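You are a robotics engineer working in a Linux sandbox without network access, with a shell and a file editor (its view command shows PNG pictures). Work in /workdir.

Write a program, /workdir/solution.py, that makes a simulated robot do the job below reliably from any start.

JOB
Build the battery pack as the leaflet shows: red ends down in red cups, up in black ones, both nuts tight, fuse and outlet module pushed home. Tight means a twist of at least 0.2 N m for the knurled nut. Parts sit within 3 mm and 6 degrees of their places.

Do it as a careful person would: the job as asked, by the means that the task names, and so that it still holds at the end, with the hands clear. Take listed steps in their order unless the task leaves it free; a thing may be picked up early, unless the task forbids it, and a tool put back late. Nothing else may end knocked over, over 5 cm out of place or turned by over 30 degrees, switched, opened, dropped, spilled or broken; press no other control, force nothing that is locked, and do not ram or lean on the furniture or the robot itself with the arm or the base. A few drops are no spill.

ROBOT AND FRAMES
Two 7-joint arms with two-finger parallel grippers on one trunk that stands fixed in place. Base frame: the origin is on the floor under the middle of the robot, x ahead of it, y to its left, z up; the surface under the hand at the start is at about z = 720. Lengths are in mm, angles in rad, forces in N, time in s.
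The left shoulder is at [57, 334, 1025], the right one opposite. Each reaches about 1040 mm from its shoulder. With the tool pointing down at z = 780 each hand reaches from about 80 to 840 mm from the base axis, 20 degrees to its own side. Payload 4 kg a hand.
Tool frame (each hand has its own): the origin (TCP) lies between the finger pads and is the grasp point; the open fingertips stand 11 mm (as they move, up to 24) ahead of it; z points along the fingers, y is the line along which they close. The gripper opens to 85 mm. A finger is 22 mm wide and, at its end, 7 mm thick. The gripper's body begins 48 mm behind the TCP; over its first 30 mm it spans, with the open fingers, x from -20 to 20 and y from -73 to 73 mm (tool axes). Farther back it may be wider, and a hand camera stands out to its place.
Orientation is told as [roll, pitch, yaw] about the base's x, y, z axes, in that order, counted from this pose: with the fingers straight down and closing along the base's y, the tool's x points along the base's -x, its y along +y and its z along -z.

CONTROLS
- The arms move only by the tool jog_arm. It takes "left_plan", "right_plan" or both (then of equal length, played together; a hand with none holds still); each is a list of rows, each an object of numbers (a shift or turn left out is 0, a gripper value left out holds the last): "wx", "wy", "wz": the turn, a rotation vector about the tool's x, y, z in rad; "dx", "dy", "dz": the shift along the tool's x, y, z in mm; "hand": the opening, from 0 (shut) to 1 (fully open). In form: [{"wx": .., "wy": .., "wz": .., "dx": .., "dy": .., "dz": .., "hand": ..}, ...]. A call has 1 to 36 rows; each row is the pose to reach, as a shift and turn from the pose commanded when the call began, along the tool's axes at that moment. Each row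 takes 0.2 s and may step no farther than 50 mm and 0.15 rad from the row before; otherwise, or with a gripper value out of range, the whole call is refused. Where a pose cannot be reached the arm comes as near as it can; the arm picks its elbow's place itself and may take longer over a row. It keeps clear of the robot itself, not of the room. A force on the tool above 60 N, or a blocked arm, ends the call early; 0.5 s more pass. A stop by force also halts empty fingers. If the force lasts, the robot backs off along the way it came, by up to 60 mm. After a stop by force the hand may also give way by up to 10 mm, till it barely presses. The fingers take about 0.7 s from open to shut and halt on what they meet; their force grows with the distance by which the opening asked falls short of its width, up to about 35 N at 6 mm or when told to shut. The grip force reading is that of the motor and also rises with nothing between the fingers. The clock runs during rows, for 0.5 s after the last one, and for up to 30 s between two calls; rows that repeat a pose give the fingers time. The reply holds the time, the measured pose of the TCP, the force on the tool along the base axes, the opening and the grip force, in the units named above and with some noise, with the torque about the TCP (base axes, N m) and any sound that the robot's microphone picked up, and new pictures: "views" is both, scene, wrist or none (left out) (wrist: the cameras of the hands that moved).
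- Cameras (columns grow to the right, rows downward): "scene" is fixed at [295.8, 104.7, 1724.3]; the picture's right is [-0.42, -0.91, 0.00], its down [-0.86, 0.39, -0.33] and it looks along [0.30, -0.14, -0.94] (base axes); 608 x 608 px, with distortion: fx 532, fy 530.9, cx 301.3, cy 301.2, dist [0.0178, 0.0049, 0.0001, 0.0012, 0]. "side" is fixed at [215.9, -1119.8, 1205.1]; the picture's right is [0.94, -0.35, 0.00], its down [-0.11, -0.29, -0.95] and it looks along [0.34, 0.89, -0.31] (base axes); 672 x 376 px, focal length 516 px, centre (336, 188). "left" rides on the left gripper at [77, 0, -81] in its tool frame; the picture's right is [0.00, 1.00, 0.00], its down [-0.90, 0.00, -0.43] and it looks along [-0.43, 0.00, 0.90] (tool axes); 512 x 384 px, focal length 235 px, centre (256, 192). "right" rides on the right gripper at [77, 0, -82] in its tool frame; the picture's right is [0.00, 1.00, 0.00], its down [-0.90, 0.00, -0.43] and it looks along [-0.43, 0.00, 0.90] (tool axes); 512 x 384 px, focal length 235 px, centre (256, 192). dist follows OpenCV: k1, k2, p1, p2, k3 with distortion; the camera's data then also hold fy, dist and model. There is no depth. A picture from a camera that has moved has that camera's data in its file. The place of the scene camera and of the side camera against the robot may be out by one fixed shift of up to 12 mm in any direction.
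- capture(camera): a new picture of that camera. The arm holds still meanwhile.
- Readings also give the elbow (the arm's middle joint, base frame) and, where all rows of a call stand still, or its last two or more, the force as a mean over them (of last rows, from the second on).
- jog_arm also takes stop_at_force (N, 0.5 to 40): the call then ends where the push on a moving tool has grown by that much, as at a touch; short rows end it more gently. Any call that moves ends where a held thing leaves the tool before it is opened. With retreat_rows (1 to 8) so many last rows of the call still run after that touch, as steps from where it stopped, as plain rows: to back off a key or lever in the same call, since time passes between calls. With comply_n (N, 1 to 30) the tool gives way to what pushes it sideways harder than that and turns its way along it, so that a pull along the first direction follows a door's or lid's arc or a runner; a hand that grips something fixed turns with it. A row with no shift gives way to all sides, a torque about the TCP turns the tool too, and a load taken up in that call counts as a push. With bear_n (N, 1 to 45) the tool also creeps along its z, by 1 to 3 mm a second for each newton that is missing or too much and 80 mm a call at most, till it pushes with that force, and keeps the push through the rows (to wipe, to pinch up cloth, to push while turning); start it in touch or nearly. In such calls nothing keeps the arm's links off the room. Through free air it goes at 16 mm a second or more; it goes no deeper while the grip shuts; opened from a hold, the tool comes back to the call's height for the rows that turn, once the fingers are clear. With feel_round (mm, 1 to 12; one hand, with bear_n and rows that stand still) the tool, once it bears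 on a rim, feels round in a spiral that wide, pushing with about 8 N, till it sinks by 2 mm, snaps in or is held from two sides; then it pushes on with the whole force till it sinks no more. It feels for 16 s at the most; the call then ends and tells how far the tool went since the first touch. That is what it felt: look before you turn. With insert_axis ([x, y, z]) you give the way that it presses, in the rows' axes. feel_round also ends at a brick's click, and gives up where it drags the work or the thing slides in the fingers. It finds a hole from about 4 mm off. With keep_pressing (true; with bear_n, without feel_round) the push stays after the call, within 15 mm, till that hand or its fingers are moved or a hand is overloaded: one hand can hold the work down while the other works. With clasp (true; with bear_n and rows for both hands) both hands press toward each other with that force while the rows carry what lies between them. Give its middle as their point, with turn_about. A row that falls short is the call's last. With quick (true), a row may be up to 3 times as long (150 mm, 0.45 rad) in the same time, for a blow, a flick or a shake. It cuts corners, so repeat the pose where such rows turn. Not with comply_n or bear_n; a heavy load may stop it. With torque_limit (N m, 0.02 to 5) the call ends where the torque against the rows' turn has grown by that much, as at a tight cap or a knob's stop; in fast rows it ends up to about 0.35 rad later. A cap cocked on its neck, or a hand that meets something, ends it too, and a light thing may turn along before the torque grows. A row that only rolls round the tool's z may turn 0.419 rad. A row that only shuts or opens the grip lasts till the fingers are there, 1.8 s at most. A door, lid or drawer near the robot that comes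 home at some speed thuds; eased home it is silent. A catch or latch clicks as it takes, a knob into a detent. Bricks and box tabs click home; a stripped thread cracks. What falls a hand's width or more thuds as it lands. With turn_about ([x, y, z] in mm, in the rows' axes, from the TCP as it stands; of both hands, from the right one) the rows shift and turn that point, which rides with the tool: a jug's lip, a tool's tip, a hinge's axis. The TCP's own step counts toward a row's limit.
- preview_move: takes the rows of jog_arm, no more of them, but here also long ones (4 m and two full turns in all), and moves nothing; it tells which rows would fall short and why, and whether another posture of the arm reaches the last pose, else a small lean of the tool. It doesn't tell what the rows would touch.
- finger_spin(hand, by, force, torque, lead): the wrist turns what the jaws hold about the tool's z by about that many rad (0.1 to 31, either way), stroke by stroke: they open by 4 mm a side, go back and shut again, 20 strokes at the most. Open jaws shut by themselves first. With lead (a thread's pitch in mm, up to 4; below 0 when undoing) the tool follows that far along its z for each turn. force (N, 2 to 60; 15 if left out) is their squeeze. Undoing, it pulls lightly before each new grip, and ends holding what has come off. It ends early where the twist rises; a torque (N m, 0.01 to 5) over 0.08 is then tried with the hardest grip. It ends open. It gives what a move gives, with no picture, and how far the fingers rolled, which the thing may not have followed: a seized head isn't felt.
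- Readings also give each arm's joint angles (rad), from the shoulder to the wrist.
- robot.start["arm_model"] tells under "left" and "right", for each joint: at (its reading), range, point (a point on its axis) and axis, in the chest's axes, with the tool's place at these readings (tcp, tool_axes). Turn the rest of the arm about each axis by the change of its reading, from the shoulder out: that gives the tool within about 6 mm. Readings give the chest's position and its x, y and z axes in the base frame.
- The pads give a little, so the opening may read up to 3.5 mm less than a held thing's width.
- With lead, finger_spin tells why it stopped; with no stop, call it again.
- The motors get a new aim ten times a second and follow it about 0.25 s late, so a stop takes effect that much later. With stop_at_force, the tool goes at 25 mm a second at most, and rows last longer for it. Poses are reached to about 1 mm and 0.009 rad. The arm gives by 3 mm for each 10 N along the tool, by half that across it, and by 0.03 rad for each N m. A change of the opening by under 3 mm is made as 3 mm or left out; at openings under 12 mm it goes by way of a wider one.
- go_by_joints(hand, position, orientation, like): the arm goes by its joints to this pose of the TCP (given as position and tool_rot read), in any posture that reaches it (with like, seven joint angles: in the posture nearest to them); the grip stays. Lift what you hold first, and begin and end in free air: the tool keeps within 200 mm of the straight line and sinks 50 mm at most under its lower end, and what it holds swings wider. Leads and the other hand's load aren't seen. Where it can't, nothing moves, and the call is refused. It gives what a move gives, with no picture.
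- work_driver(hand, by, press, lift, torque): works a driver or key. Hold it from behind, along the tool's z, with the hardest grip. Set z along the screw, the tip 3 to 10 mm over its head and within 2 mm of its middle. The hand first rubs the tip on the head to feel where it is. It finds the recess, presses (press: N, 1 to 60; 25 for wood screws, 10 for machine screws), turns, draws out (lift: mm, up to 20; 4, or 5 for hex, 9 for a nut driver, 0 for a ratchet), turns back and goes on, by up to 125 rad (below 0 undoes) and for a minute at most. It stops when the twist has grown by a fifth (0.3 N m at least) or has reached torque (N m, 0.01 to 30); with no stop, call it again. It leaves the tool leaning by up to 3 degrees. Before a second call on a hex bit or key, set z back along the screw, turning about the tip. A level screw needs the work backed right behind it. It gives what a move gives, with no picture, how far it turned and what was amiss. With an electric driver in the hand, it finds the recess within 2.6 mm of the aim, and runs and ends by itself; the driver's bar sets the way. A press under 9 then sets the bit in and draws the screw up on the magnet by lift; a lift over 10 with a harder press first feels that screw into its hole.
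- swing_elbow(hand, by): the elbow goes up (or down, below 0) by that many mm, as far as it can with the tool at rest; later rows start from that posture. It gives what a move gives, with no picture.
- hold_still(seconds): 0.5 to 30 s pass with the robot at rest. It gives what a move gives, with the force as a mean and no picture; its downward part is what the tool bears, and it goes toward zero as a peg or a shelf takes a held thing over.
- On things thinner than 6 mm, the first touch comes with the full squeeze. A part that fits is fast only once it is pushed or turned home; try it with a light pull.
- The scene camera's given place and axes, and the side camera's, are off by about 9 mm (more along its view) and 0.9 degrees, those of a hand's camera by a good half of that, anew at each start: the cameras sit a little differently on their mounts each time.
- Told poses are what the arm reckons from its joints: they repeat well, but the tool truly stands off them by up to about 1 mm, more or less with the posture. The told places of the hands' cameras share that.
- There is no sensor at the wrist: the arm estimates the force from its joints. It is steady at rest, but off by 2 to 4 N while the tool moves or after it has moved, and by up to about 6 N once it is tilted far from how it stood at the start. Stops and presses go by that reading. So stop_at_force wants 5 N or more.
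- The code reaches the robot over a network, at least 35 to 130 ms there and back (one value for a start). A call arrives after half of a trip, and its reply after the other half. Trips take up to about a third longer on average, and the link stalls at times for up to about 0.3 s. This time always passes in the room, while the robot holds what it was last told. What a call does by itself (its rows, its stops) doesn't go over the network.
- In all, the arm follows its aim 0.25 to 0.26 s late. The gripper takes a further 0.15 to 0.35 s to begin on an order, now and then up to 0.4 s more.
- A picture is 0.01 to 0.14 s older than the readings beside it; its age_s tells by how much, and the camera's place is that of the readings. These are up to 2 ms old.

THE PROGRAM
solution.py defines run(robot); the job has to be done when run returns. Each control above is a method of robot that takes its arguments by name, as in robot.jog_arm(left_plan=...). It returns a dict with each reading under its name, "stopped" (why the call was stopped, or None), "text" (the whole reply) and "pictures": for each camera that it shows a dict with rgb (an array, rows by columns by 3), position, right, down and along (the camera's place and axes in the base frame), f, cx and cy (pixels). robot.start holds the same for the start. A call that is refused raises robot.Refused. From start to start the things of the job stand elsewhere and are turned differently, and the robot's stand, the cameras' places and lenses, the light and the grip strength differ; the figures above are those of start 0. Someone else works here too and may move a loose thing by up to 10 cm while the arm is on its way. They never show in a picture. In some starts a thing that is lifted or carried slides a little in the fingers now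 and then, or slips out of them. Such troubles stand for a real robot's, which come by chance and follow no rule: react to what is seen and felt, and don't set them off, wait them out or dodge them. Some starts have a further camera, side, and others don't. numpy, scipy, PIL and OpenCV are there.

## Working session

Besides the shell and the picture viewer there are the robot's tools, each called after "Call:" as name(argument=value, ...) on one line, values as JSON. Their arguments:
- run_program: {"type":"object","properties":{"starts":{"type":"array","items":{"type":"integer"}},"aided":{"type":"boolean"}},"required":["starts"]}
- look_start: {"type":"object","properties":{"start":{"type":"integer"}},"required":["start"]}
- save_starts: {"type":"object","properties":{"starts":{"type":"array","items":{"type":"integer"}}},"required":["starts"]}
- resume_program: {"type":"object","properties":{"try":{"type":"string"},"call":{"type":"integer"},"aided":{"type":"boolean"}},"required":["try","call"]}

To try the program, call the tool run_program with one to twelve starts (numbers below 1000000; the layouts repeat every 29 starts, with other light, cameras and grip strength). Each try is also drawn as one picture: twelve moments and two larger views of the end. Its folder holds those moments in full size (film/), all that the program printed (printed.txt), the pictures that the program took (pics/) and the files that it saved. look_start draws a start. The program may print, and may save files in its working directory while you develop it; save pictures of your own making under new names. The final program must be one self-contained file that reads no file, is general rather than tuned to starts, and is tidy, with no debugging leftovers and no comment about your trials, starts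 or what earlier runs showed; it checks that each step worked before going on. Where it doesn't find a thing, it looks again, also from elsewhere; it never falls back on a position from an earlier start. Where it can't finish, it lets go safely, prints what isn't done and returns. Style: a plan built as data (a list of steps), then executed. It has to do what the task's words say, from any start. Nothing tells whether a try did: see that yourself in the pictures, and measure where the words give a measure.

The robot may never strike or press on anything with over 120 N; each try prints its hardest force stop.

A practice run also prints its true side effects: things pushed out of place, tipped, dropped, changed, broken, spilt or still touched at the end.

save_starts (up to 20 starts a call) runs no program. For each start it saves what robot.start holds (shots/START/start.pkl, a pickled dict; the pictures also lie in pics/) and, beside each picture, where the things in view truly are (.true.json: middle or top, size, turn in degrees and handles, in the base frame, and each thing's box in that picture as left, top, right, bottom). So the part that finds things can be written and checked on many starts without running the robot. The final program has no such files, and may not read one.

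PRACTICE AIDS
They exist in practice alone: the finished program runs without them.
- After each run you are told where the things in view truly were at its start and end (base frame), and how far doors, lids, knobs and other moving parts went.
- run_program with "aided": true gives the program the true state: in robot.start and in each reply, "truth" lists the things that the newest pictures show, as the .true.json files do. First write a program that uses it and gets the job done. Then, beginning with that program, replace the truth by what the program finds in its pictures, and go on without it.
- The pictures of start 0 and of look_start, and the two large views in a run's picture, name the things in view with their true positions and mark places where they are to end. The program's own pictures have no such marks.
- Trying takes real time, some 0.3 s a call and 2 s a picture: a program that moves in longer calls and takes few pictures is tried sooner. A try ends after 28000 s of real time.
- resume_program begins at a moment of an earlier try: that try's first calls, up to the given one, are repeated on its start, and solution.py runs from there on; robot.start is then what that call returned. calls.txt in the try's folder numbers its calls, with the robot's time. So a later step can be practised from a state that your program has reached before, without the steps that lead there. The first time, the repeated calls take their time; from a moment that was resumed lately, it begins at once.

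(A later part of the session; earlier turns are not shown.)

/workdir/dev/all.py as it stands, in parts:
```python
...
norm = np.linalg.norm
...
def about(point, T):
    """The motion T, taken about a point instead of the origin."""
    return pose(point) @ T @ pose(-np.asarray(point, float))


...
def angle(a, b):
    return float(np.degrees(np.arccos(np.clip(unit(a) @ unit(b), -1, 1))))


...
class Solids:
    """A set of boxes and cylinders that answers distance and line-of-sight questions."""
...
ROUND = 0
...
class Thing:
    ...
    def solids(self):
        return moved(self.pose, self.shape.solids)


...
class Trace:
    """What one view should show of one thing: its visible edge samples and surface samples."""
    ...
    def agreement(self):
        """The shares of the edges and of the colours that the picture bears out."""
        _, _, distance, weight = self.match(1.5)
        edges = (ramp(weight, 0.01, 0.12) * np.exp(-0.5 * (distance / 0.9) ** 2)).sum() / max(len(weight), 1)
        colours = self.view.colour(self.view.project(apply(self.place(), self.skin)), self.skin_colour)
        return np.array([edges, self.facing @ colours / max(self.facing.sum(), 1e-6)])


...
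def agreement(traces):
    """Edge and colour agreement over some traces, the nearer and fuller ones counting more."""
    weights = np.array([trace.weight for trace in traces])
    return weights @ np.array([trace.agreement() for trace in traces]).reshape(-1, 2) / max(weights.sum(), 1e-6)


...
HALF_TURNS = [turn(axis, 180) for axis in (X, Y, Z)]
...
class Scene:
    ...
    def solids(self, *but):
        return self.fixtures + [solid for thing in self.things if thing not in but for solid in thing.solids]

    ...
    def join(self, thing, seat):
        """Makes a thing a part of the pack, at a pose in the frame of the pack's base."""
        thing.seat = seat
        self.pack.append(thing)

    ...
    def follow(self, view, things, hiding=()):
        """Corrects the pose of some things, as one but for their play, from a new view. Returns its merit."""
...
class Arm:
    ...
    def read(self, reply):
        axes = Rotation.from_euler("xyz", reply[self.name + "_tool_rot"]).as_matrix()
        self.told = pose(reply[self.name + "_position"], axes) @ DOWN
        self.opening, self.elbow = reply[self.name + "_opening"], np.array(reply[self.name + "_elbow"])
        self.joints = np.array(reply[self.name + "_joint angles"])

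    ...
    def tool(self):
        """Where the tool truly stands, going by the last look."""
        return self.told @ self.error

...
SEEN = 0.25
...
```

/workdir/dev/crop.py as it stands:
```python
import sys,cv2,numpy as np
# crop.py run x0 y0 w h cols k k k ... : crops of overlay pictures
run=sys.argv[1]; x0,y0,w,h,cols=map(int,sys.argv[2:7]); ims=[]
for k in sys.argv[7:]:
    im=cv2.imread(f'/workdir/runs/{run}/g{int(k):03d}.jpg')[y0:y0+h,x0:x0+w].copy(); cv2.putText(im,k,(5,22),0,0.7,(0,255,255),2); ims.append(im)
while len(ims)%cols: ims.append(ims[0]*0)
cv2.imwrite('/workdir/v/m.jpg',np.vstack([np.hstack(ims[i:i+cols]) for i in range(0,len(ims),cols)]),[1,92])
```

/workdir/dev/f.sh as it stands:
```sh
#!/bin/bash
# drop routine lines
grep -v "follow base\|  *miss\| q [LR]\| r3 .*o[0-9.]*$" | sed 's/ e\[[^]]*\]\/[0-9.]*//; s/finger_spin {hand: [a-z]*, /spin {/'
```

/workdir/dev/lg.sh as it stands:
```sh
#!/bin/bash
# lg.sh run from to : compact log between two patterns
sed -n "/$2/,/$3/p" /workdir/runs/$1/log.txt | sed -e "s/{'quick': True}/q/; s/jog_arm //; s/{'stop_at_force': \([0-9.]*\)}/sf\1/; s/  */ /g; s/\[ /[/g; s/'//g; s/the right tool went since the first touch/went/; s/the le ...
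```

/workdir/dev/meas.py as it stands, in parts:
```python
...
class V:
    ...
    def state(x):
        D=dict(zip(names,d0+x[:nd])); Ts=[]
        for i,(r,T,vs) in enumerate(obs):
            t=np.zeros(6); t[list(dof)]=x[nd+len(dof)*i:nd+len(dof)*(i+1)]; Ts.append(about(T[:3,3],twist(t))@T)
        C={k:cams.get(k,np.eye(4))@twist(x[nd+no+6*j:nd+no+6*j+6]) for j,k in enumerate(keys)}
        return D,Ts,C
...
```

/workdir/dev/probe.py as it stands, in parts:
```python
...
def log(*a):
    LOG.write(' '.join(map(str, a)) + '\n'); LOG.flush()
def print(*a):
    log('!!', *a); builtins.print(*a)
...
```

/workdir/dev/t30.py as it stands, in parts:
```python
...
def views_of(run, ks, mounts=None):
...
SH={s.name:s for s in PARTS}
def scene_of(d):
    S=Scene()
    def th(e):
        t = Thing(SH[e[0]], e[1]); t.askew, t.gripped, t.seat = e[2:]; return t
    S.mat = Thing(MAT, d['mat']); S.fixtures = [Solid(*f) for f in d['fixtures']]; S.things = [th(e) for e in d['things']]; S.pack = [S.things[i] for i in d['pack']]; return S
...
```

View /workdir/v/m.jpg

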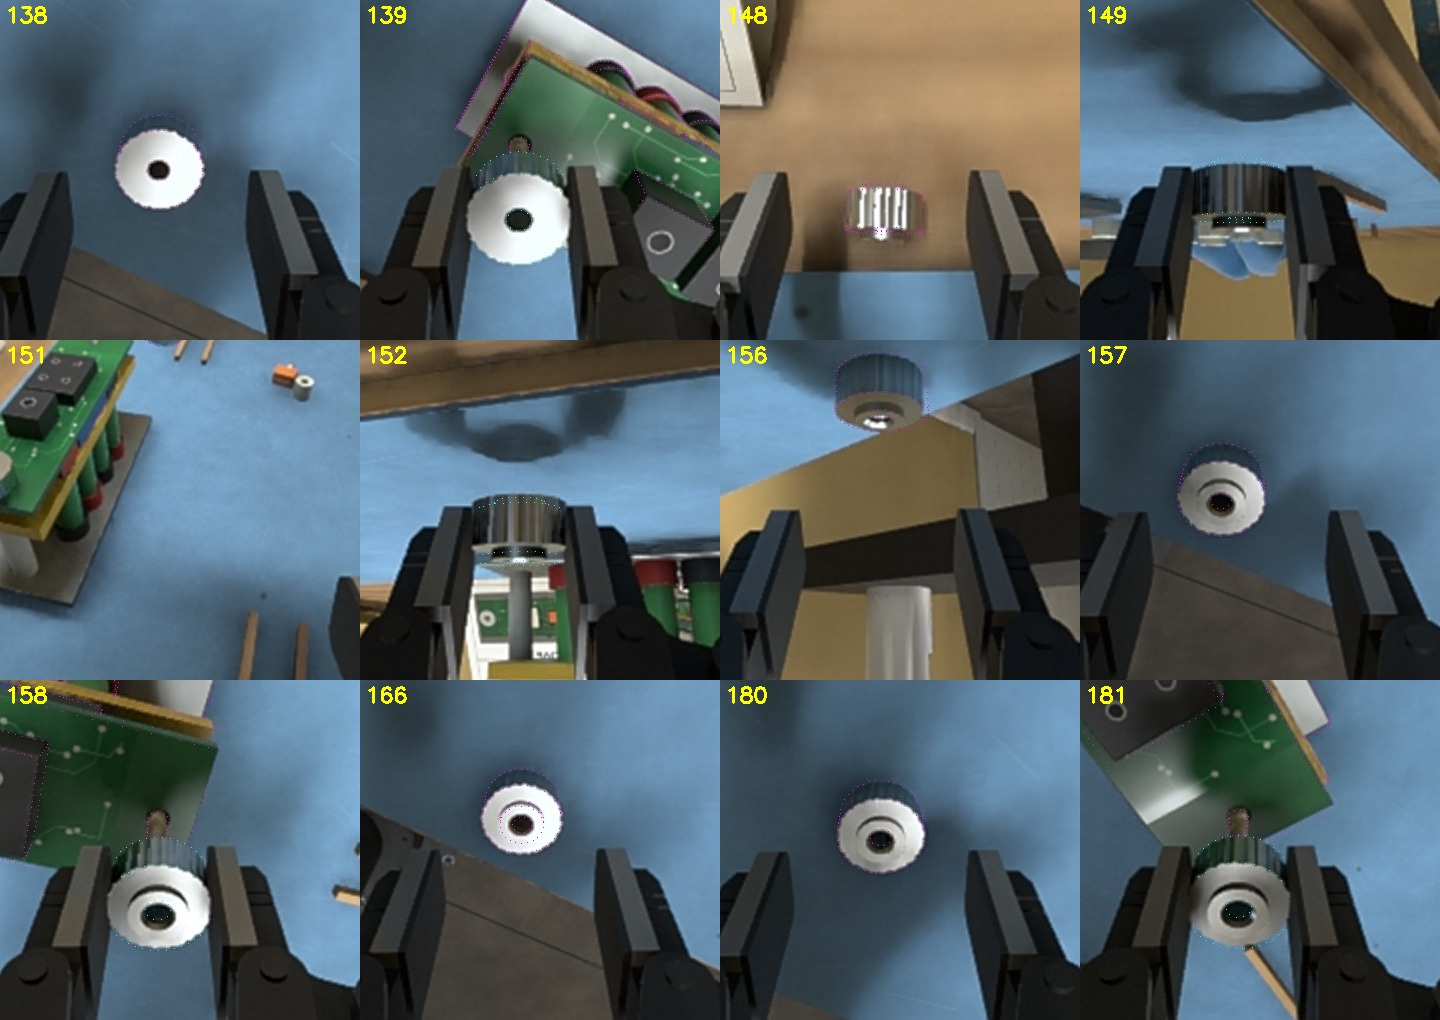

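```bash
cd /workdir/dev; cat t53.py; cat > t54.py <<'EOF'
from t30 import *
import re,glob,os
name=sys.argv[1]; sh=SH[name]
for d in sorted(sum([glob.glob('/workdir/runs/'+a+'*') for a in sys.argv[2:]],[])):
    if not os.path.exists(d+'/views.pkl'): continue
    ks=[int(m[1]) for m in re.finditer(r'v(\d+) follow %s merit'%name,open(d+'/log.txt').read())]
    if not ks: continue
    for v in views_of(d,set(ks)):
        S=scene_of(v.state); c=[t for t in S.loose if t.shape is sh]
        if not c: continue
        t=min(c,key=lambda t:norm((t.middle-v.tool[:3,3])[:2])); m0=S.follow(v,[t]); p=t.pose; out=[]
        for way in [np.eye(4)]+HALF_TURNS[:1 if sh.fold==ROUND else 3]:
            t.pose=p@about(sh.middle,way); v.error.pose=np.eye(4); m=S.follow(v,[t]); tr=Trace(v,t,Solids(S.solids(t))); a=tr.agreement()
            out.append('%.2f (e%.2f n%d)'%(m,a[0],len(tr.rows)))
        print(d.split('/')[-1],v.k,'z%.1f'%p[2,2],'tilt %.0f'%angle(v.tool[:3,2],-Z),'%.2f |'%m0,*out,flush=True)
EOF
timeout 570 python t54.py nut 018 019 020
```

```text
from t30 import *
import re
for run in sys.argv[1:]:
    L=open('/workdir/runs/%s/log.txt'%run).read().split('\n'); ks={}; on=False
    for l in L:
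        if 'MOVE fetch' in l: on=True
        m=re.search(r'v(\d+) follow (.*) merit',l)
        if m and on: ks[int(m[1])]=m[2]; on=False
    out=[]
    for v in views_of(run,ks):
        S=scene_of(v.state); a=v.state['arms'][0 if np.allclose(v.state['arms'][0]['told'],v.tool) else 1]; v.mount.pose=a['mount']
        t=min((t for t in S.loose if t.shape.name==ks[v.k]),key=lambda t:norm(t.middle-v.tool[:3,3]))
        s0=S.follow(v,[t]); p=t.pose; sc=[]
        for w in [np.eye(4)]+HALF_TURNS:
            t.pose=p@about(t.shape.middle,w); sc.append(merit(Trace(v,t,Solids(S.solids(t))).agreement()))
        if max(sc[1:])>sc[0]+.03: out.append('%s%d z%.0f %s'%(t.shape.name[:3],v.k,angle(p[:3,2],Z),' '.join('%.2f'%s for s in sc)))
    print(run,len(ks),'; '.join(out),flush=True)
018_start53 330 z1.0 tilt 0 0.46 | 0.46 (e0.63 n81) 0.19 (e0.25 n117)
018_start53 343 z1.0 tilt 0 0.48 | 0.48 (e0.65 n81) 0.19 (e0.25 n117)
018_start53 353 z1.0 tilt 2 0.68 | 0.68 (e0.72 n81) 0.40 (e0.43 n116)
018_start53 366 z0.0 tilt 60 0.52 | 0.52 (e0.58 n110) 0.50 (e0.57 n89)
018_start53 368 z-1.0 tilt 30 0.40 | 0.40 (e0.62 n118) 0.33 (e0.46 n82)
018_start53 369 z-1.0 tilt 0 0.00 | 0.00 (e0.01 n117) 0.00 (e0.00 n80)
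018_start53 382 z1.0 tilt 2 0.54 | 0.54 (e0.59 n81) 0.55 (e0.62 n117)
019_start61 104 z1.0 tilt 2 0.71 | 0.71 (e0.75 n81) 0.43 (e0.47 n117)
019_start61 117 z1.0 tilt 2 0.00 | 0.00 (e0.00 n81) 0.00 (e0.00 n116)
019_start61 130 z1.0 tilt 2 0.66 | 0.66 (e0.70 n81) 0.43 (e0.46 n117)
019_start61 139 z1.0 tilt 12 0.82 | 0.82 (e0.83 n80) 0.59 (e0.60 n116)
019_start61 144 z1.0 tilt 12 0.86 | 0.87 (e0.88 n80) 0.63 (e0.63 n116)
019_start61 145 z1.0 tilt 0 0.57 | 0.57 (e0.63 n81) 0.37 (e0.43 n117)
019_start62 101 z1.0 tilt 6 0.68 | 0.68 (e0.72 n80) 0.37 (e0.41 n116)
019_start62 112 z1.0 tilt 0 0.71 | 0.71 (e0.73 n81) 0.35 (e0.36 n117)
019_start63 102 z1.0 tilt 2 0.67 | 0.68 (e0.72 n81) 0.43 (e0.46 n116)
019_start63 112 z1.0 tilt 0 0.60 | 0.61 (e0.66 n81) 0.39 (e0.43 n117)
019_start64 122 z1.0 tilt 0 0.63 | 0.63 (e0.67 n81) 0.28 (e0.31 n117)
019_start64 130 z1.0 tilt 0 0.48 | 0.48 (e0.61 n81) 0.32 (e0.41 n117)
019_start65 138 z1.0 tilt 4 0.03 | 0.05 (e0.09 n76) 0.06 (e0.12 n113)
019_start65 151 z1.0 tilt 4 0.58 | 0.58 (e0.70 n81) 0.36 (e0.45 n116)
019_start65 160 z1.0 tilt 0 0.70 | 0.70 (e0.74 n77) 0.42 (e0.45 n112)
019_start66 140 z1.0 tilt 6 0.75 | 0.75 (e0.78 n81) 0.48 (e0.50 n117)
019_start66 148 z1.0 tilt 0 0.68 | 0.68 (e0.73 n81) 0.40 (e0.44 n117)
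019_start67 112 z1.0 tilt 2 0.68 | 0.68 (e0.73 n81) 0.41 (e0.46 n117)
019_start67 122 z1.0 tilt 0 0.67 | 0.67 (e0.73 n81) 0.41 (e0.45 n118)
019_start68 122 z1.0 tilt 4 0.52 | 0.52 (e0.67 n81) 0.26 (e0.32 n116)
019_start68 131 z1.0 tilt 0 0.70 | 0.68 (e0.73 n82) 0.37 (e0.40 n118)
019_start69 114 z1.0 tilt 2 0.63 | 0.63 (e0.68 n81) 0.36 (e0.40 n117)
019_start69 123 z1.0 tilt 0 0.61 | 0.62 (e0.68 n81) 0.36 (e0.41 n117)
019_start70 110 z1.0 tilt 6 0.66 | 0.66 (e0.71 n81) 0.37 (e0.40 n117)
019_start70 118 z1.0 tilt 0 0.61 | 0.61 (e0.69 n82) 0.38 (e0.44 n117)
020_start71 166 z1.0 tilt 0 0.52 | 0.52 (e0.64 n81) 0.31 (e0.38 n117)
020_start71 175 z1.0 tilt 2 0.63 | 0.63 (e0.69 n81) 0.35 (e0.40 n116)
020_start72 112 z1.0 tilt 6 0.75 | 0.75 (e0.78 n81) 0.45 (e0.48 n117)
020_start72 122 z1.0 tilt 0 0.62 | 0.62 (e0.68 n82) 0.42 (e0.47 n117)
020_start73 109 z1.0 tilt 4 0.55 | 0.55 (e0.68 n81) 0.27 (e0.31 n116)
020_start73 120 z1.0 tilt 0 0.74 | 0.73 (e0.77 n81) 0.40 (e0.42 n117)
020_start74 107 z1.0 tilt 0 0.66 | 0.66 (e0.71 n81) 0.37 (e0.41 n117)
020_start74 115 z1.0 tilt 0 0.58 | 0.57 (e0.64 n82) 0.35 (e0.40 n118)
020_start75 117 z1.0 tilt 6 0.69 | 0.69 (e0.73 n80) 0.43 (e0.46 n117)
020_start75 127 z1.0 tilt 0 0.51 | 0.51 (e0.67 n81) 0.30 (e0.41 n117)
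020_start76 115 z1.0 tilt 6 0.70 | 0.70 (e0.74 n81) 0.46 (e0.50 n117)
020_start76 123 z1.0 tilt 0 0.61 | 0.61 (e0.67 n81) 0.37 (e0.41 n117)
020_start77 129 z1.0 tilt 6 0.74 | 0.73 (e0.76 n80) 0.39 (e0.41 n116)
020_start77 137 z1.0 tilt 0 0.61 | 0.61 (e0.69 n81) 0.36 (e0.42 n117)
020_start78 113 z1.0 tilt 0 0.67 | 0.68 (e0.73 n81) 0.41 (e0.46 n118)
020_start78 122 z1.0 tilt 0 0.66 | 0.66 (e0.71 n81) 0.40 (e0.45 n117)
020_start79 138 z1.0 tilt 6 0.69 | 0.69 (e0.73 n81) 0.42 (e0.46 n116)
020_start79 148 z0.0 tilt 45 0.38 | 0.41 (e0.43 n94) 0.53 (e0.56 n110)
020_start79 156 z1.0 tilt 43 0.29 | 0.25 (e0.37 n82) 0.40 (e0.65 n114)
020_start79 157 z1.0 tilt 0 0.48 | 0.49 (e0.54 n81) 0.53 (e0.61 n116)
020_start79 166 z-1.0 tilt 1 0.61 | 0.62 (e0.67 n116) 0.63 (e0.67 n81)
020_start79 167 z-1.0 tilt 6 0.02 | 0.02 (e0.05 n116) 0.00 (e0.01 n81)
020_start79 180 z1.0 tilt 0 0.53 | 0.54 (e0.58 n81) 0.57 (e0.64 n117)
020_start87 109 z1.0 tilt 4 0.61 | 0.61 (e0.72 n81) 0.37 (e0.45 n117)
020_start87 119 z1.0 tilt 0 0.69 | 0.69 (e0.73 n81) 0.40 (e0.43 n118)
020_start88 119 z1.0 tilt 6 0.72 | 0.72 (e0.75 n81) 0.43 (e0.45 n117)
020_start88 129 z1.0 tilt 0 0.70 | 0.70 (e0.73 n81) 0.41 (e0.43 n117)
020_start89 137 z1.0 tilt 4 0.55 | 0.55 (e0.70 n81) 0.33 (e0.44 n116)
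020_start89 150 z1.0 tilt 4 0.77 | 0.77 (e0.83 n69) 0.49 (e0.53 n105)
020_start89 160 z1.0 tilt 8 0.73 | 0.73 (e0.76 n80) 0.46 (e0.48 n116)
020_start89 162 z1.0 tilt 8 0.82 | 0.81 (e0.84 n81) 0.50 (e0.52 n117)
020_start89 163 z1.0 tilt 0 0.65 | 0.65 (e0.70 n81) 0.36 (e0.40 n117)
```

```bash
cd /workdir/dev; cat > t55.py <<'EOF'
from t30 import *
import re,glob,os
for d in sorted(sum([glob.glob('/workdir/runs/'+a+'*') for a in sys.argv[1:]],[])):
    if not os.path.exists(d+'/views.pkl'): continue
    ks={}; on=False
    for l in open(d+'/log.txt'):
        if 'MOVE fetch' in l: on=True
        m=re.search(r'v(\d+) follow (.*) merit',l)
        if m and on: ks[int(m[1])]=m[2]; on=False
    out=[]; T=0
    for v in views_of(d,set(ks)):
        S=scene_of(v.state); sh=SH[ks[v.k]]; a=v.state['arms'][0 if np.allclose(v.state['arms'][0]['told'],v.tool) else 1]; v.mount.pose=a['mount']
        t=min([t for t in S.loose if t.shape is sh],key=lambda t:norm((t.middle-v.tool[:3,3])[:2])); m0=S.follow(v,[t]); p=t.pose; ev=[]; ms=[]
        if m0<SEEN: continue
        t0=time.process_time()
        for way in [np.eye(4)]+HALF_TURNS:
            t.pose=p@about(sh.middle,way); v.error.pose=np.eye(4); m=S.follow(v,[t]); n=len(Trace(v,t,Solids(S.solids(t))).rows)
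            ev.append((m-.3)*n); ms.append(m)
        T=max(T,time.process_time()-t0)
        if max(ev[1:])>1.06*ev[0]+1: out.append('%s%d z%.0f %s [%s]'%(sh.name[:3],v.k,angle(p[:3,2],Z),' '.join('%.0f'%s for s in ev),' '.join('%.2f'%s for s in ms)))
    print(d.split('/')[-1],len(ks),'%.1fs'%T,'; '.join(out),flush=True)
EOF
(timeout 570 python t55.py 019 > o1.txt &) ; timeout 570 python t55.py 020 018 > o2.txt; cat o1.txt o2.txt
```

```text
019_start61 22 0.1s 
019_start62 19 0.1s 
019_start63 21 0.1s 
019_start64 20 0.1s 
019_start65 22 0.1s 
019_start66 22 0.1s 
019_start67 19 0.1s 
019_start68 20 0.1s 
019_start69 19 0.1s 
019_start70 19 0.1s 
018_start52 16 0.1s 
018_start53 30 0.1s boa299 z0 66 -6 -7 176 [0.49 0.26 0.26 0.80]; boa312 z0 61 4 -13 153 [0.49 0.33 0.20 0.79]; nut382 z0 19 29 29 19 [0.54 0.55 0.55 0.54]
018_start54 14 0.1s 
018_start55 10 0.0s 
018_start56 15 0.1s 
018_start57 17 0.1s 
020_start71 23 0.1s 
020_start72 19 0.1s 
020_start73 19 0.1s 
020_start74 21 0.1s 
020_start75 19 0.1s 
020_start76 21 0.1s 
020_start77 22 0.1s 
020_start78 20 0.1s 
020_start79 21 0.1s nut148 z90 10 25 25 9 [0.41 0.53 0.52 0.39]; nut157 z0 15 27 27 15 [0.49 0.53 0.53 0.49]; nut180 z0 19 32 32 19 [0.54 0.57 0.57 0.53]
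020_start87 19 0.1s 
020_start88 22 0.1s 
020_start89 24 0.1s 
```

```bash
cd /workdir; dev/lg.sh 020_start74 "STEP fuse" "STEP outlet" 170 | dev/f.sh | grep -v "^ *#.*sf\|touch$\|swing" | cut -c1-150 | head -70; python dev/crop.py 020_start74 340 280 360 340 4 126 127 128 129 130 131 132 133 134 135 136 137
```

```text
STEP fuse t952 call 441
 MOVE fetch right cost 9.9 [560.5 -462.8 758.7] z [-0.03 -0.06 -1. ] y [0.88 -0.47 0. ] 21.2 10.8s
 v123 follow fuse merit 0.69 moved [0.42 0.77 0. ] 0.21 err [-0.02 -0. -0.01]
 #447 t973.5 R [561.4 -462. 758.6] r1 F[-1. 0.3 2.3] o22.0
 MOVE park right cost 9.0 [513.9 87. 758.6] z [-0.07 -0.03 -1. ] y [0.38 -0.92 -0. ] None 7.2s
 v124 load fuse merit 0.25 off [0.01 0.32 -0. -0. ] far 0.31 [-1.08 0.25 -0.36 -1.63]
 #451 t985.4 R [513.9 87.3 765.1] r1 F[0.7 0.6 2.1] o22.0
 sink h -0.1 drift [0.2 -0.1]
 #453 t988.6 R [514.1 87.1 758.3] r1 F[-0.8 3.3 1.4] o35.6
 v125 follow fuse merit 0.69 moved [0.31 0.49 0. ] 0.13 err [-0.01 0.01 0.02]
 MOVE fetch right cost 5.0 [495.2 79.6 758.6] z [0.65 0.27 -0.71] y [0.38 -0.92 -0. ] 21.2 0.5s
 v126 follow fuse merit 0.78 moved [0.28 -0.23 0. ] 0.38 err [0.04 -0.01 -0.02]
 #461 t997.0 R [495.7 79.4 758.3] r1 F[0.8 -0.9 1.2] o22.0
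 MOVE deliver right cost 0.8 [700.7 -162.9 866.5] z [0.71 0. -0.71] y [-0. 1. 0.] None 0.0s
 v127 load fuse merit 0.76 off [-0.03 -0.09 -0.01 0.03] far 0.82 [-3.28 -0.08 4.45 6.12]
 v128 load fuse merit 0.72 off [-0.12 -0.05 -0.03 -0.16] far 0.80 [-0.15 -0.04 0.31 -1.97]
 v129 load fuse merit 0.73 off [-0.09 -0.07 -0.02 -0.09] far 0.80 [-0.24 -0.07 0.37 -1.28]
 v130 load fuse merit 0.73 off [-0.1 -0.06 -0.02 -0.11] far 0.80 [-0.37 -0.09 0.54 -1.39]
 v131 load fuse merit 0.71 off [-0.07 -0.07 -0.01 -0.04] far 0.84 [-3.42 -0.07 4.64 6.11]
!! fuse: the fuse may have slid in the fingers
 preview right hand would fall short: row 15, 16, 17 (row 15: joint 7 at its end (1 is at the shoulder); short by 4.0 mm and 0.087 rad; another postur
 preview left hand would fall short: row 23, 24, 25 (row 23: joint 7 at its end (1 is at the shoulder); short by 13.0 mm and 0.332 rad; another postur
right hand would fall short: row 15, 16, 17, 18, 19, 20, 21, 22, 23, 24, 25 (row 15: joint 7 at its end (1 is at the should
 v132 EXAM fuse merit 0.51 off [-0.13 0.22 -0.08 0.22] far 0.59 [-0.34 0.22 -0.3 4.15]
 MOVE deliver right cost 3.0 [701.3 -163.5 865.2] z [0.75 -0. -0.66] y [0. 1. 0.] None 0.0s
 preview right hand would fall short: row 15, 16 (row 15: joint 7 at its end (1 is at the shoulder); short by 1.0 mm and 0.209 rad; another posture of
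 preview left hand would fall short: row 14, 15, 16, 17, 18, 19, 20, 21 (row 14: joint 6, 7 at its end (1 is at the shoulder); short by 6.0 mm and 0.4
right hand would fall short: row 15, 16 (row 15: joint 7 at its end (1 is at the shoulder); short by 
 v134 load fuse merit 0.37 off [0.23 -0.24 0.04 0.13] far 0.78 [-3.24 -0.17 8.08 2.45]
!! fuse: the fuse may have slid in the fingers
 v135 EXAM fuse merit 0.28 off [0.15 0.01 0.03 0.07] far 0.56 [-0.07 0.13 3.08 0.6 ]
 MOVE deliver right cost 4.6 [698.8 -163.6 867. ] z [0.76 -0. -0.65] y [0. 1. 0.] None 0.0s
 v137 load fuse merit 0.58 off [0.09 -0.28 0.04 -0.1 ] far 0.84 [-3.97 -0.2 6.11 2.76]
 v138 load fuse merit 0.58 off [0.13 -0.3 0.04 -0.02] far 0.81 [-3.22 -0.27 4.99 4.29]
 sink h 17.3 drift [-0.1 0.3]
 #511 t1064.6 {bear_n: 8, feel_round: 3, insert_axis: [0.76, -0.0, 0.65]} R [693.1 -163.4 877.1] r1 F[-2.2 -1.5 9.2] o22.0
 > {went: [-5.0, 0.0, -5.7]} 
 sink h 11.3 drift [-0.2 0.1]
 sink h 11.0 drift [-0.1 -0. ]
!! fuse: the fuse does not go in
 v139 EXAM fuse merit 0.51 off [-0.25 0.04 -0.06 0.21] far 0.53 [-0.42 0.04 -0.13 1.06]
 MOVE deliver right cost 7.1 [698.2 -163.7 866.7] z [0.76 0. -0.64] y [0. 1. 0.] None 0.0s
 v141 load fuse merit 0.50 off [0.16 -0.22 0.04 0.01] far 0.77 [-0.39 -0.21 2.03 -5.65]
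 v142 load fuse merit 0.55 off [0.2 -0.32 0.05 0.05] far 0.77 [-1.89 -0.28 3.46 2.28]
 sink h 16.8 drift [-0.1 -0.2]
 #532 t1105.0 {bear_n: 8, feel_round: 3, insert_axis: [0.77, -0.0, 0.64]} R [697.8 -162.4 880.2] r1 F[2. -0.7 6.1] o22.0
 > {went: [-0.7, 0.9, -2.2]} 
 sink h 14.7 drift [-1.2 0.3]
!! fuse: the fuse does not go in
 v143 EXAM fuse merit 0.34 off [-0.54 0.09 -0.19 -0.28] far 0.42 [-0.24 0.08 -0.66 -2.65]
 sink h 21.3 drift [-0.3 0. ]
 #549 t1124.7 R [520.1 89.5 782.3] r1 F[0.2 1.1 2. ] o35.6
 MOVE fetch right cost 8.2 [489.5 107.2 758.6] z [0.61 -0.36 -0.71] y [0.51 0.86 0. ] 21.2 0.6s
 v157 follow fuse merit 0.81 moved [-0.35 0.18 0. ] 0.79 err [-0.12 0. -0.05]
 #581 t1169.7 R [489.6 108.2 758.4] r1 F[2.6 -0.6 2.3] o22.0
 MOVE deliver right cost 1.8 [701.2 -163. 866.8] z [0.71 -0. -0.71] y [-0. -1. -0.] None 0.0s
 v158 load fuse merit 0.62 off [-0.1 -0. -0.04 -0.19] 
 v159 load fuse merit 0.49 off [-0.07 -0. -0.03 -0.1 ] far 0.52 [-1.22 -0. 1.36 4.83]
 sink h 13.1 drift [0.4 0.2]
 #588 t1180.5 {bear_n: 8, feel_round: 3, insert_axis: [-0.71, -0.0, 0.71]} R [701.7 -162.4 872.2] r1 F[2.5 -0.4 0.9] o22.0
 > stopped in row 1 (right hand): it sank and bears again, or is held from two sides {went: [-0.2, 0.0, -5.6]} 
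 sink h 6.3 drift [-0.2 -0.1]
 > stopped in row 11 (right hand): the force on the tool changed by as much as was asked {heard: snap} 
 sink h 1.1 drift [0.8 -0.1]
 #591 t1186.0 R [701.9 -162.5 865.9] r1 F[-0.8 0.1 0.6] o35.6
 v160 bears fuse True share 1.00 [0.6 0.68] [721. -163. 839.]
 sink h 1.3 drift [-0.5 -0.1]
 sink h 1.4 drift [1.3 -0.1]
 v162 bears fuse True share 0.92 [0.91 0.78] [721. -163. 839.]
STEP outlet module t1200 call 602
```

View /workdir/v/m.jpg

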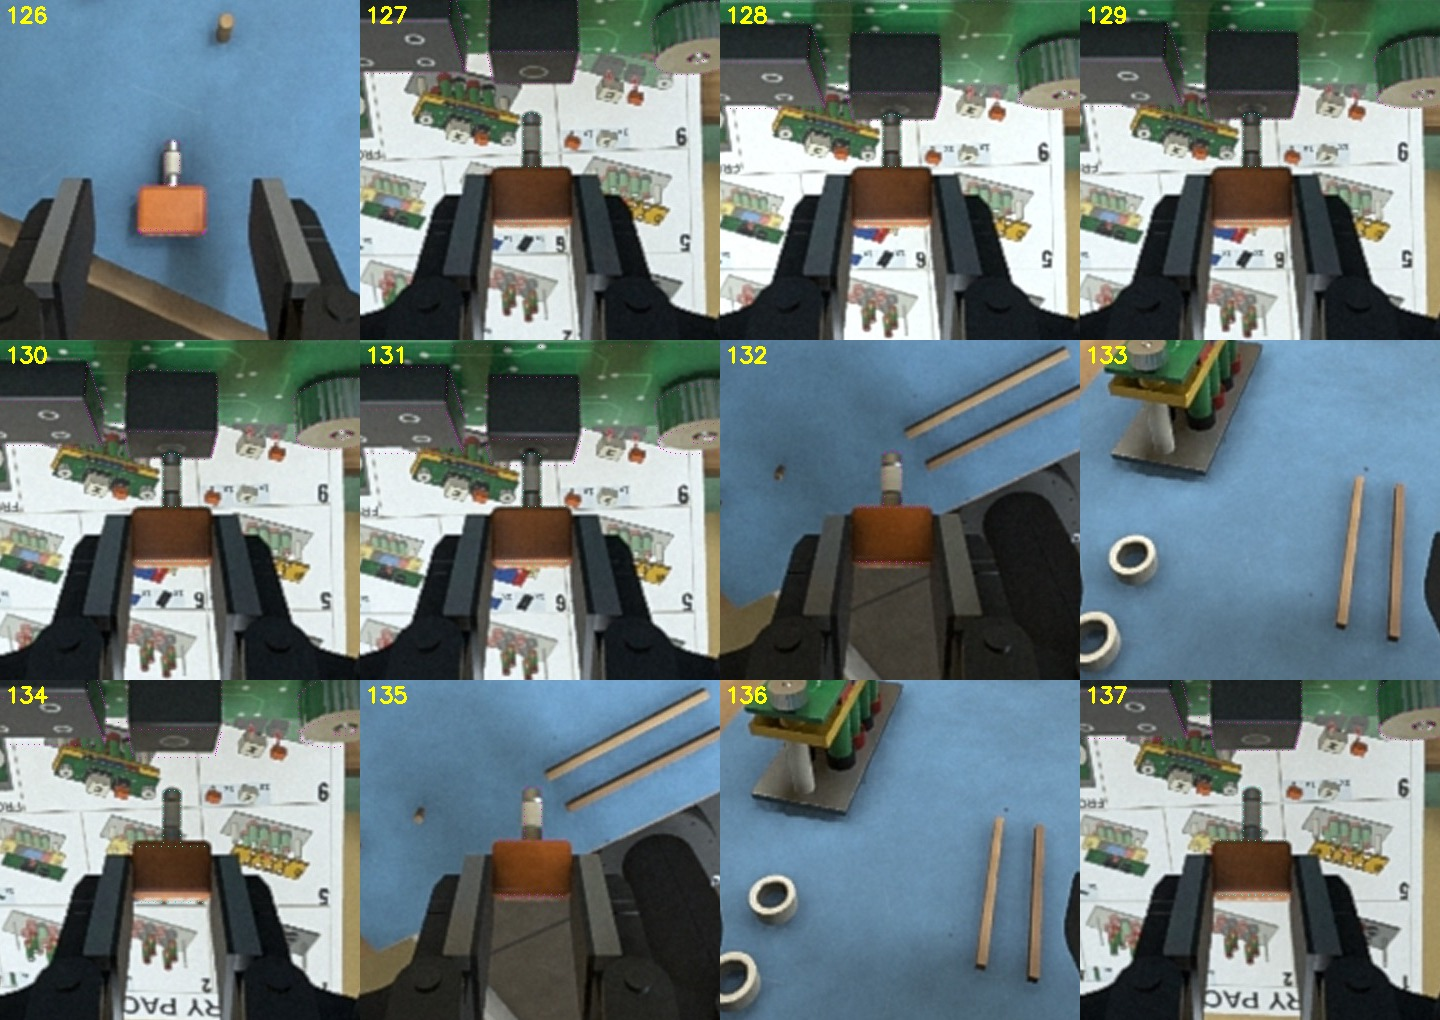

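```bash
cd /workdir; python dev/crop.py 020_start74 330 180 360 340 4 133 136 140 144 123 124 125 157 158 159 138 142
```

```text
(no output)
```

View /workdir/v/m.jpg

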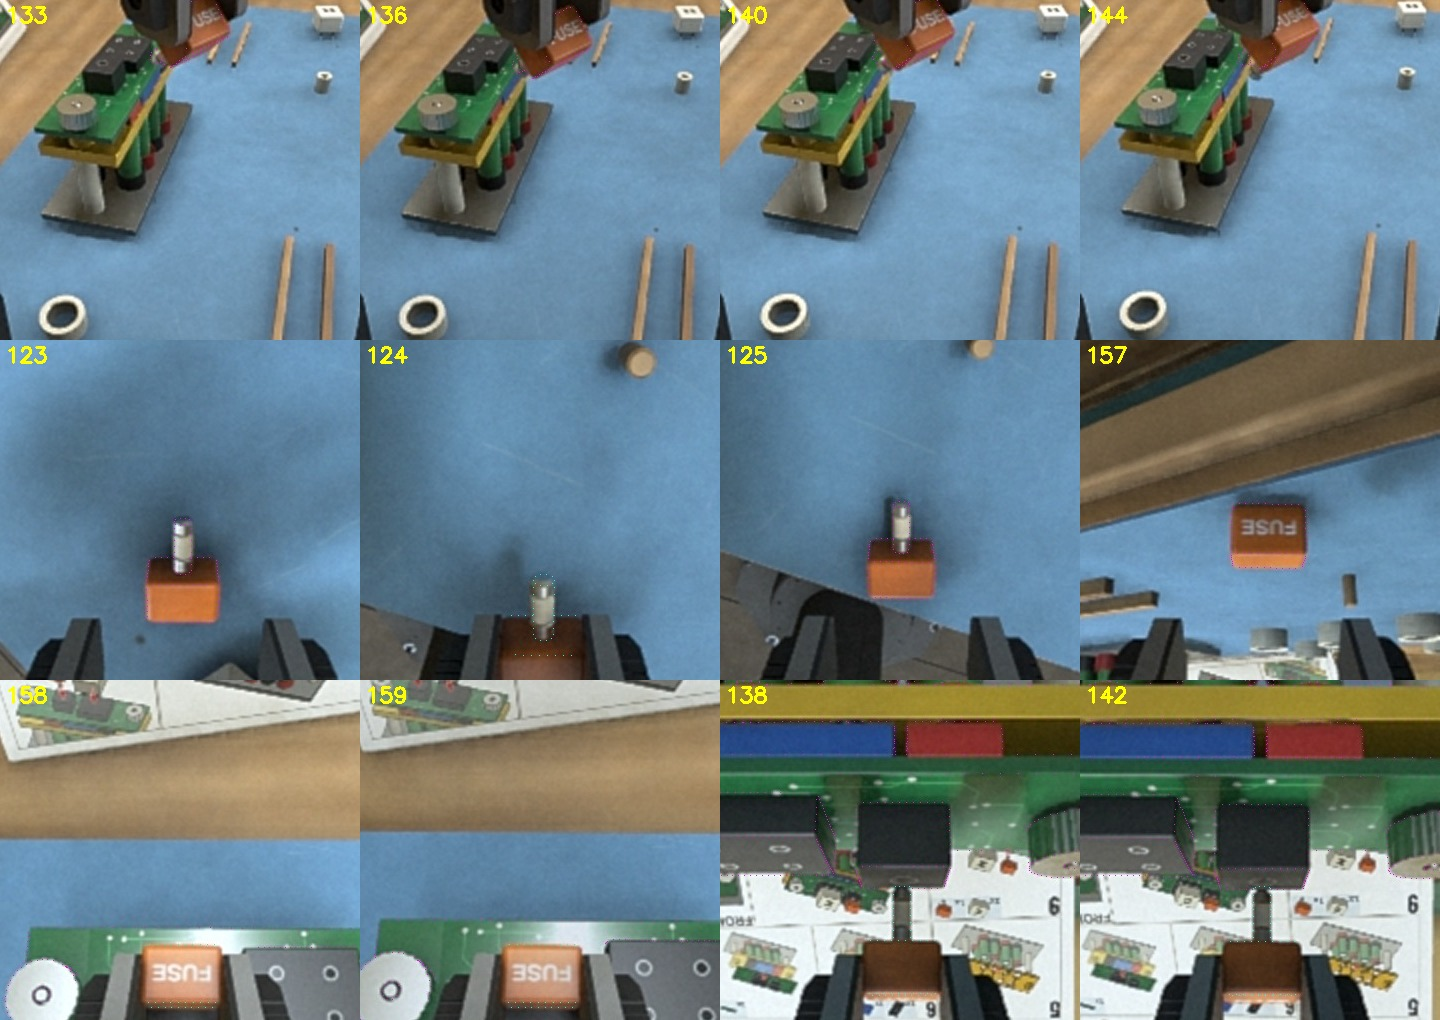

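```bash
cd /workdir; sed -n 1,12p src/10_geometry.py; sed -n '/^Solid = /,$p' src/10_geometry.py; cat runs/019*/printed.txt runs/020*/printed.txt | grep -v "^END" | sed 's/^cell [0-9], red end [a-z]*/cell/; s/^\(sleeve\|nut\) [12]/\1/' | sort | uniq -c | sort -rn | head -40
```

```text
import contextlib
import functools
import itertools
import re
from collections import namedtuple

import cv2
import numpy as np
from scipy import ndimage
from scipy.spatial.transform import Rotation

# ---------------------------------------------------------------------------
Solid = namedtuple("Solid", "round frame half colour")


def box(x, y, length, width, low, high, colour=None):
    return Solid(False, shift(x, y, (low + high) / 2), np.array([length, width, high - low]) / 2, colour)


def cylinder(x, y, radius, low, high, colour=None):
    return Solid(True, shift(x, y, (low + high) / 2), np.array([radius, radius, (high - low) / 2]), colour)


def moved(T, solids):
    return [s._replace(frame=T @ s.frame) for s in solids]


class Solids:
    """A set of boxes and cylinders that answers distance and line-of-sight questions."""

    def __init__(self, solids):
        self.items = list(solids)
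        frames = np.array([s.frame for s in self.items]).reshape(-1, 4, 4)
        self.axes, self.centres = frames[:, :3, :3], frames[:, :3, 3]
        self.half = np.array([s.half for s in self.items]).reshape(-1, 3)
        self.round = np.array([s.round for s in self.items], bool)
        self.extent = np.einsum("mij,mj->mi", np.abs(self.axes), self.half)

    def bounds(self):
        return (self.centres - self.extent).min(0), (self.centres + self.extent).max(0)

    def near(self, low, high):
        return np.flatnonzero(((self.centres + self.extent > low) & (self.centres - self.extent < high)).all(1))

    def local(self, points, which):
        return (points[None] - self.centres[which, None]) @ self.axes[which]

    def distance(self, points, cap=15.0):
        """Signed distance from each point to the nearest solid, `cap` at most."""
        least = np.full(len(points), float(cap))
        if not len(points):
            return least
        for i in self.near(points.min(0) - cap, points.max(0) + cap):
            close = np.flatnonzero((np.abs(points - self.centres[i]) < self.extent[i] + cap).all(1))
            q = np.abs((points[close] - self.centres[i]) @ self.axes[i])
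            if self.round[i]:
                q = np.c_[np.hypot(q[:, 0], q[:, 1]) - self.half[i, 0], q[:, 2] - self.half[i, 2]]
            else:
                q = q - self.half[i]
            least[close] = np.minimum(least[close], norm(np.maximum(q, 0), axis=1) + np.minimum(q.max(1), 0))
        return least

    def cover(self, points, eye, grow=0.0):
        """At what share of the way from each point to the eye its ray leaves the last solid (grown by `grow`); 0 for none."""
        if not len(points):
            return np.zeros(0)
        which = self.near(np.minimum(points.min(0), eye) - 5, np.maximum(points.max(0), eye) + 5)
        start = self.local(points, which)
        ray = self.local(eye[None], which) - start
        ray[np.abs(ray) < 1e-9] = 1e-9
        half = np.maximum(self.half[which, None] + grow, 1e-3)
        a, b = (-half - start) / ray, (half - start) / ray
        enter, leave = np.minimum(a, b).max(2), np.maximum(a, b).min(2)
        square = (ray[..., :2] ** 2).sum(2)
        middle = -(ray[..., :2] * start[..., :2]).sum(2) / square
        spread = middle ** 2 - ((start[..., :2] ** 2).sum(2) - half[..., 0] ** 2) / square
        spread = np.sign(spread) * np.sqrt(np.abs(spread))
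        is_round = self.round[which, None]
        enter = np.where(is_round, np.maximum(enter, middle - spread), enter)
        leave = np.minimum(np.where(is_round, np.minimum(leave, middle + spread), leave), 1)
        return np.where(enter < leave, leave, 0).max(0, initial=0)

    def hides(self, points, eye, grow=0.0):
        return self.cover(points, eye, grow) > 0


def circle(radius, z=0.0, step=2.0):
    """Rows of point, tangent and inward direction round a level circle."""
    a = spaced(0, 2 * np.pi, min(step / radius, 0.6))
    c, s, o = np.cos(a), np.sin(a), np.zeros_like(a)
    return np.c_[radius * c, radius * s, z + o, -s, c, o, -c, -s, o]


def line(a, b, inward, step=2.0):
    """Rows of point, tangent and inward direction along a line."""
    a, b = np.array(a, float), np.array(b, float)
    length = norm(b - a)
    trim = min(1.0, length / 4)
    t = spaced(trim, length - trim, max(step, length / 40))[:, None]
    return np.c_[a + t * unit(b - a), 0 * t + unit(b - a), 0 * t + unit(inward)]


def carried(T, rows):
    """Rows of a point and some directions, moved by T."""
    out = (rows.reshape(-1, 3) @ T[:3, :3].T).reshape(rows.shape)
    out[:, :3] += T[:3, 3]
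    return out


def solid_edges(solid):
    """The edges of a solid, one array of rows for each."""
    h = solid.half
    if solid.round:
        edges = [circle(h[0], z) for z in (-h[2], h[2])]
        for rows in edges:
            rows[:, 6:] = unit(-rows[:, :3] / h ** 2)
    else:
        corners = [np.array(c) for c in itertools.product((-1, 1), repeat=3)]
        edges = [line(a * h, b * h, -a - b) for a, b in itertools.combinations(corners, 2) if (a != b).sum() == 1]
    return [carried(solid.frame, rows) for rows in edges]


def solid_flanks(solid, eye):
    """The two straight outlines that a cylinder shows to an eye."""
    x, y, _ = (eye - solid.frame[:3, 3]) @ solid.frame[:3, :3]
    radius, _, half = solid.half
    if np.hypot(x, y) < 1.05 * radius:
        return []
    turns = np.arctan2(y, x) + np.array([-1, 1]) * np.arccos(radius / np.hypot(x, y))
    feet = radius * np.c_[np.cos(turns), np.sin(turns), [0, 0]]
    return [carried(solid.frame, line(foot - half * Z, foot + half * Z, -foot)) for foot in feet]


def solid_skin(solid, step):
    """Rows of point and outward normal, spread over the surface of a solid."""
    h, rows = solid.half, []
    if solid.round:
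        ring = circle(h[0], 0, step)[:, :3]
        rows += [np.c_[ring + z * Z, ring / h[0]] for z in spaced(-h[2], h[2], step)]
        disc = np.vstack([circle(r, 0, step)[:, :3] for r in spaced(0, h[0], step)])
        rows += [np.c_[disc + side * h[2] * Z, 0 * disc + side * Z] for side in (-1, 1)]
    else:
        for k, side in itertools.product(range(3), (-1, 1)):
            points = grid(*([side * h[k]] if i == k else spaced(-h[i], h[i], step) for i in range(3)))
            rows.append(np.c_[points, 0 * points + side * np.eye(3)[k]])
    return carried(solid.frame, np.vstack(rows))


def solid_hull(solid, step):
    """Points on the surface of a solid, its edges and corners among them."""
    spans = [np.linspace(-h, h, int(np.ceil(2 * h / step)) + 1) for h in solid.half]
    if solid.round:
        ring = circle(solid.half[0], 0, step)[:, :3]
        points = np.vstack([ring + z * Z for z in spans[2]] + [ring / 2 + z * Z for z in spans[2][[0, -1]]])
    else:
        points = grid(*spans)
        points = points[(np.abs(points) > solid.half - 1e-6).any(1)]
    return apply(solid.frame, points)
     24 cell: the cell may have slid in the fingers
     23 fuse: the fuse may have slid in the fingers
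      8 outlet module: the outlet may have slid in the fingers
      7 cell: the part slipped out of the fingers
      6 outlet module: no outlet was found
      5 sleeve: the sleeve may have slid in the fingers
      5 red link: the red link may have slid in the fingers
      5 nut: the nut may have slid in the fingers
      4 fuse: the fuse does not go in
      3 nut: the nut is not where it was
      2 outlet module: the outlet is not where it was
      2 nut: the part slipped out of the fingers
      2 nut: the nut is not tight
      2 board: the part slipped out of the fingers
      2 blue link: the blue link may have slid in the fingers
      2 black link: the black link may have slid in the fingers
      1 sleeve: the sleeve is not where it was
      1 sleeve: the part slipped out of the fingers
      1 outlet module: the part slipped out of the fingers
      1 outlet module: the fingers did not shut on the outlet
      1 nut: the nut is not seen in its place
      1 nut: the nut does not take the thread this way up
      1 holder: the holder may have slid in the fingers
      1 fuse: the part slipped out of the fingers
      1 cell: the cell is not where it was
      1 board: something has been moved
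      1 blue link: the part slipped out of the fingers
      1 Not done: outlet module
      1 Not done: nut 2; fuse; outlet module
```

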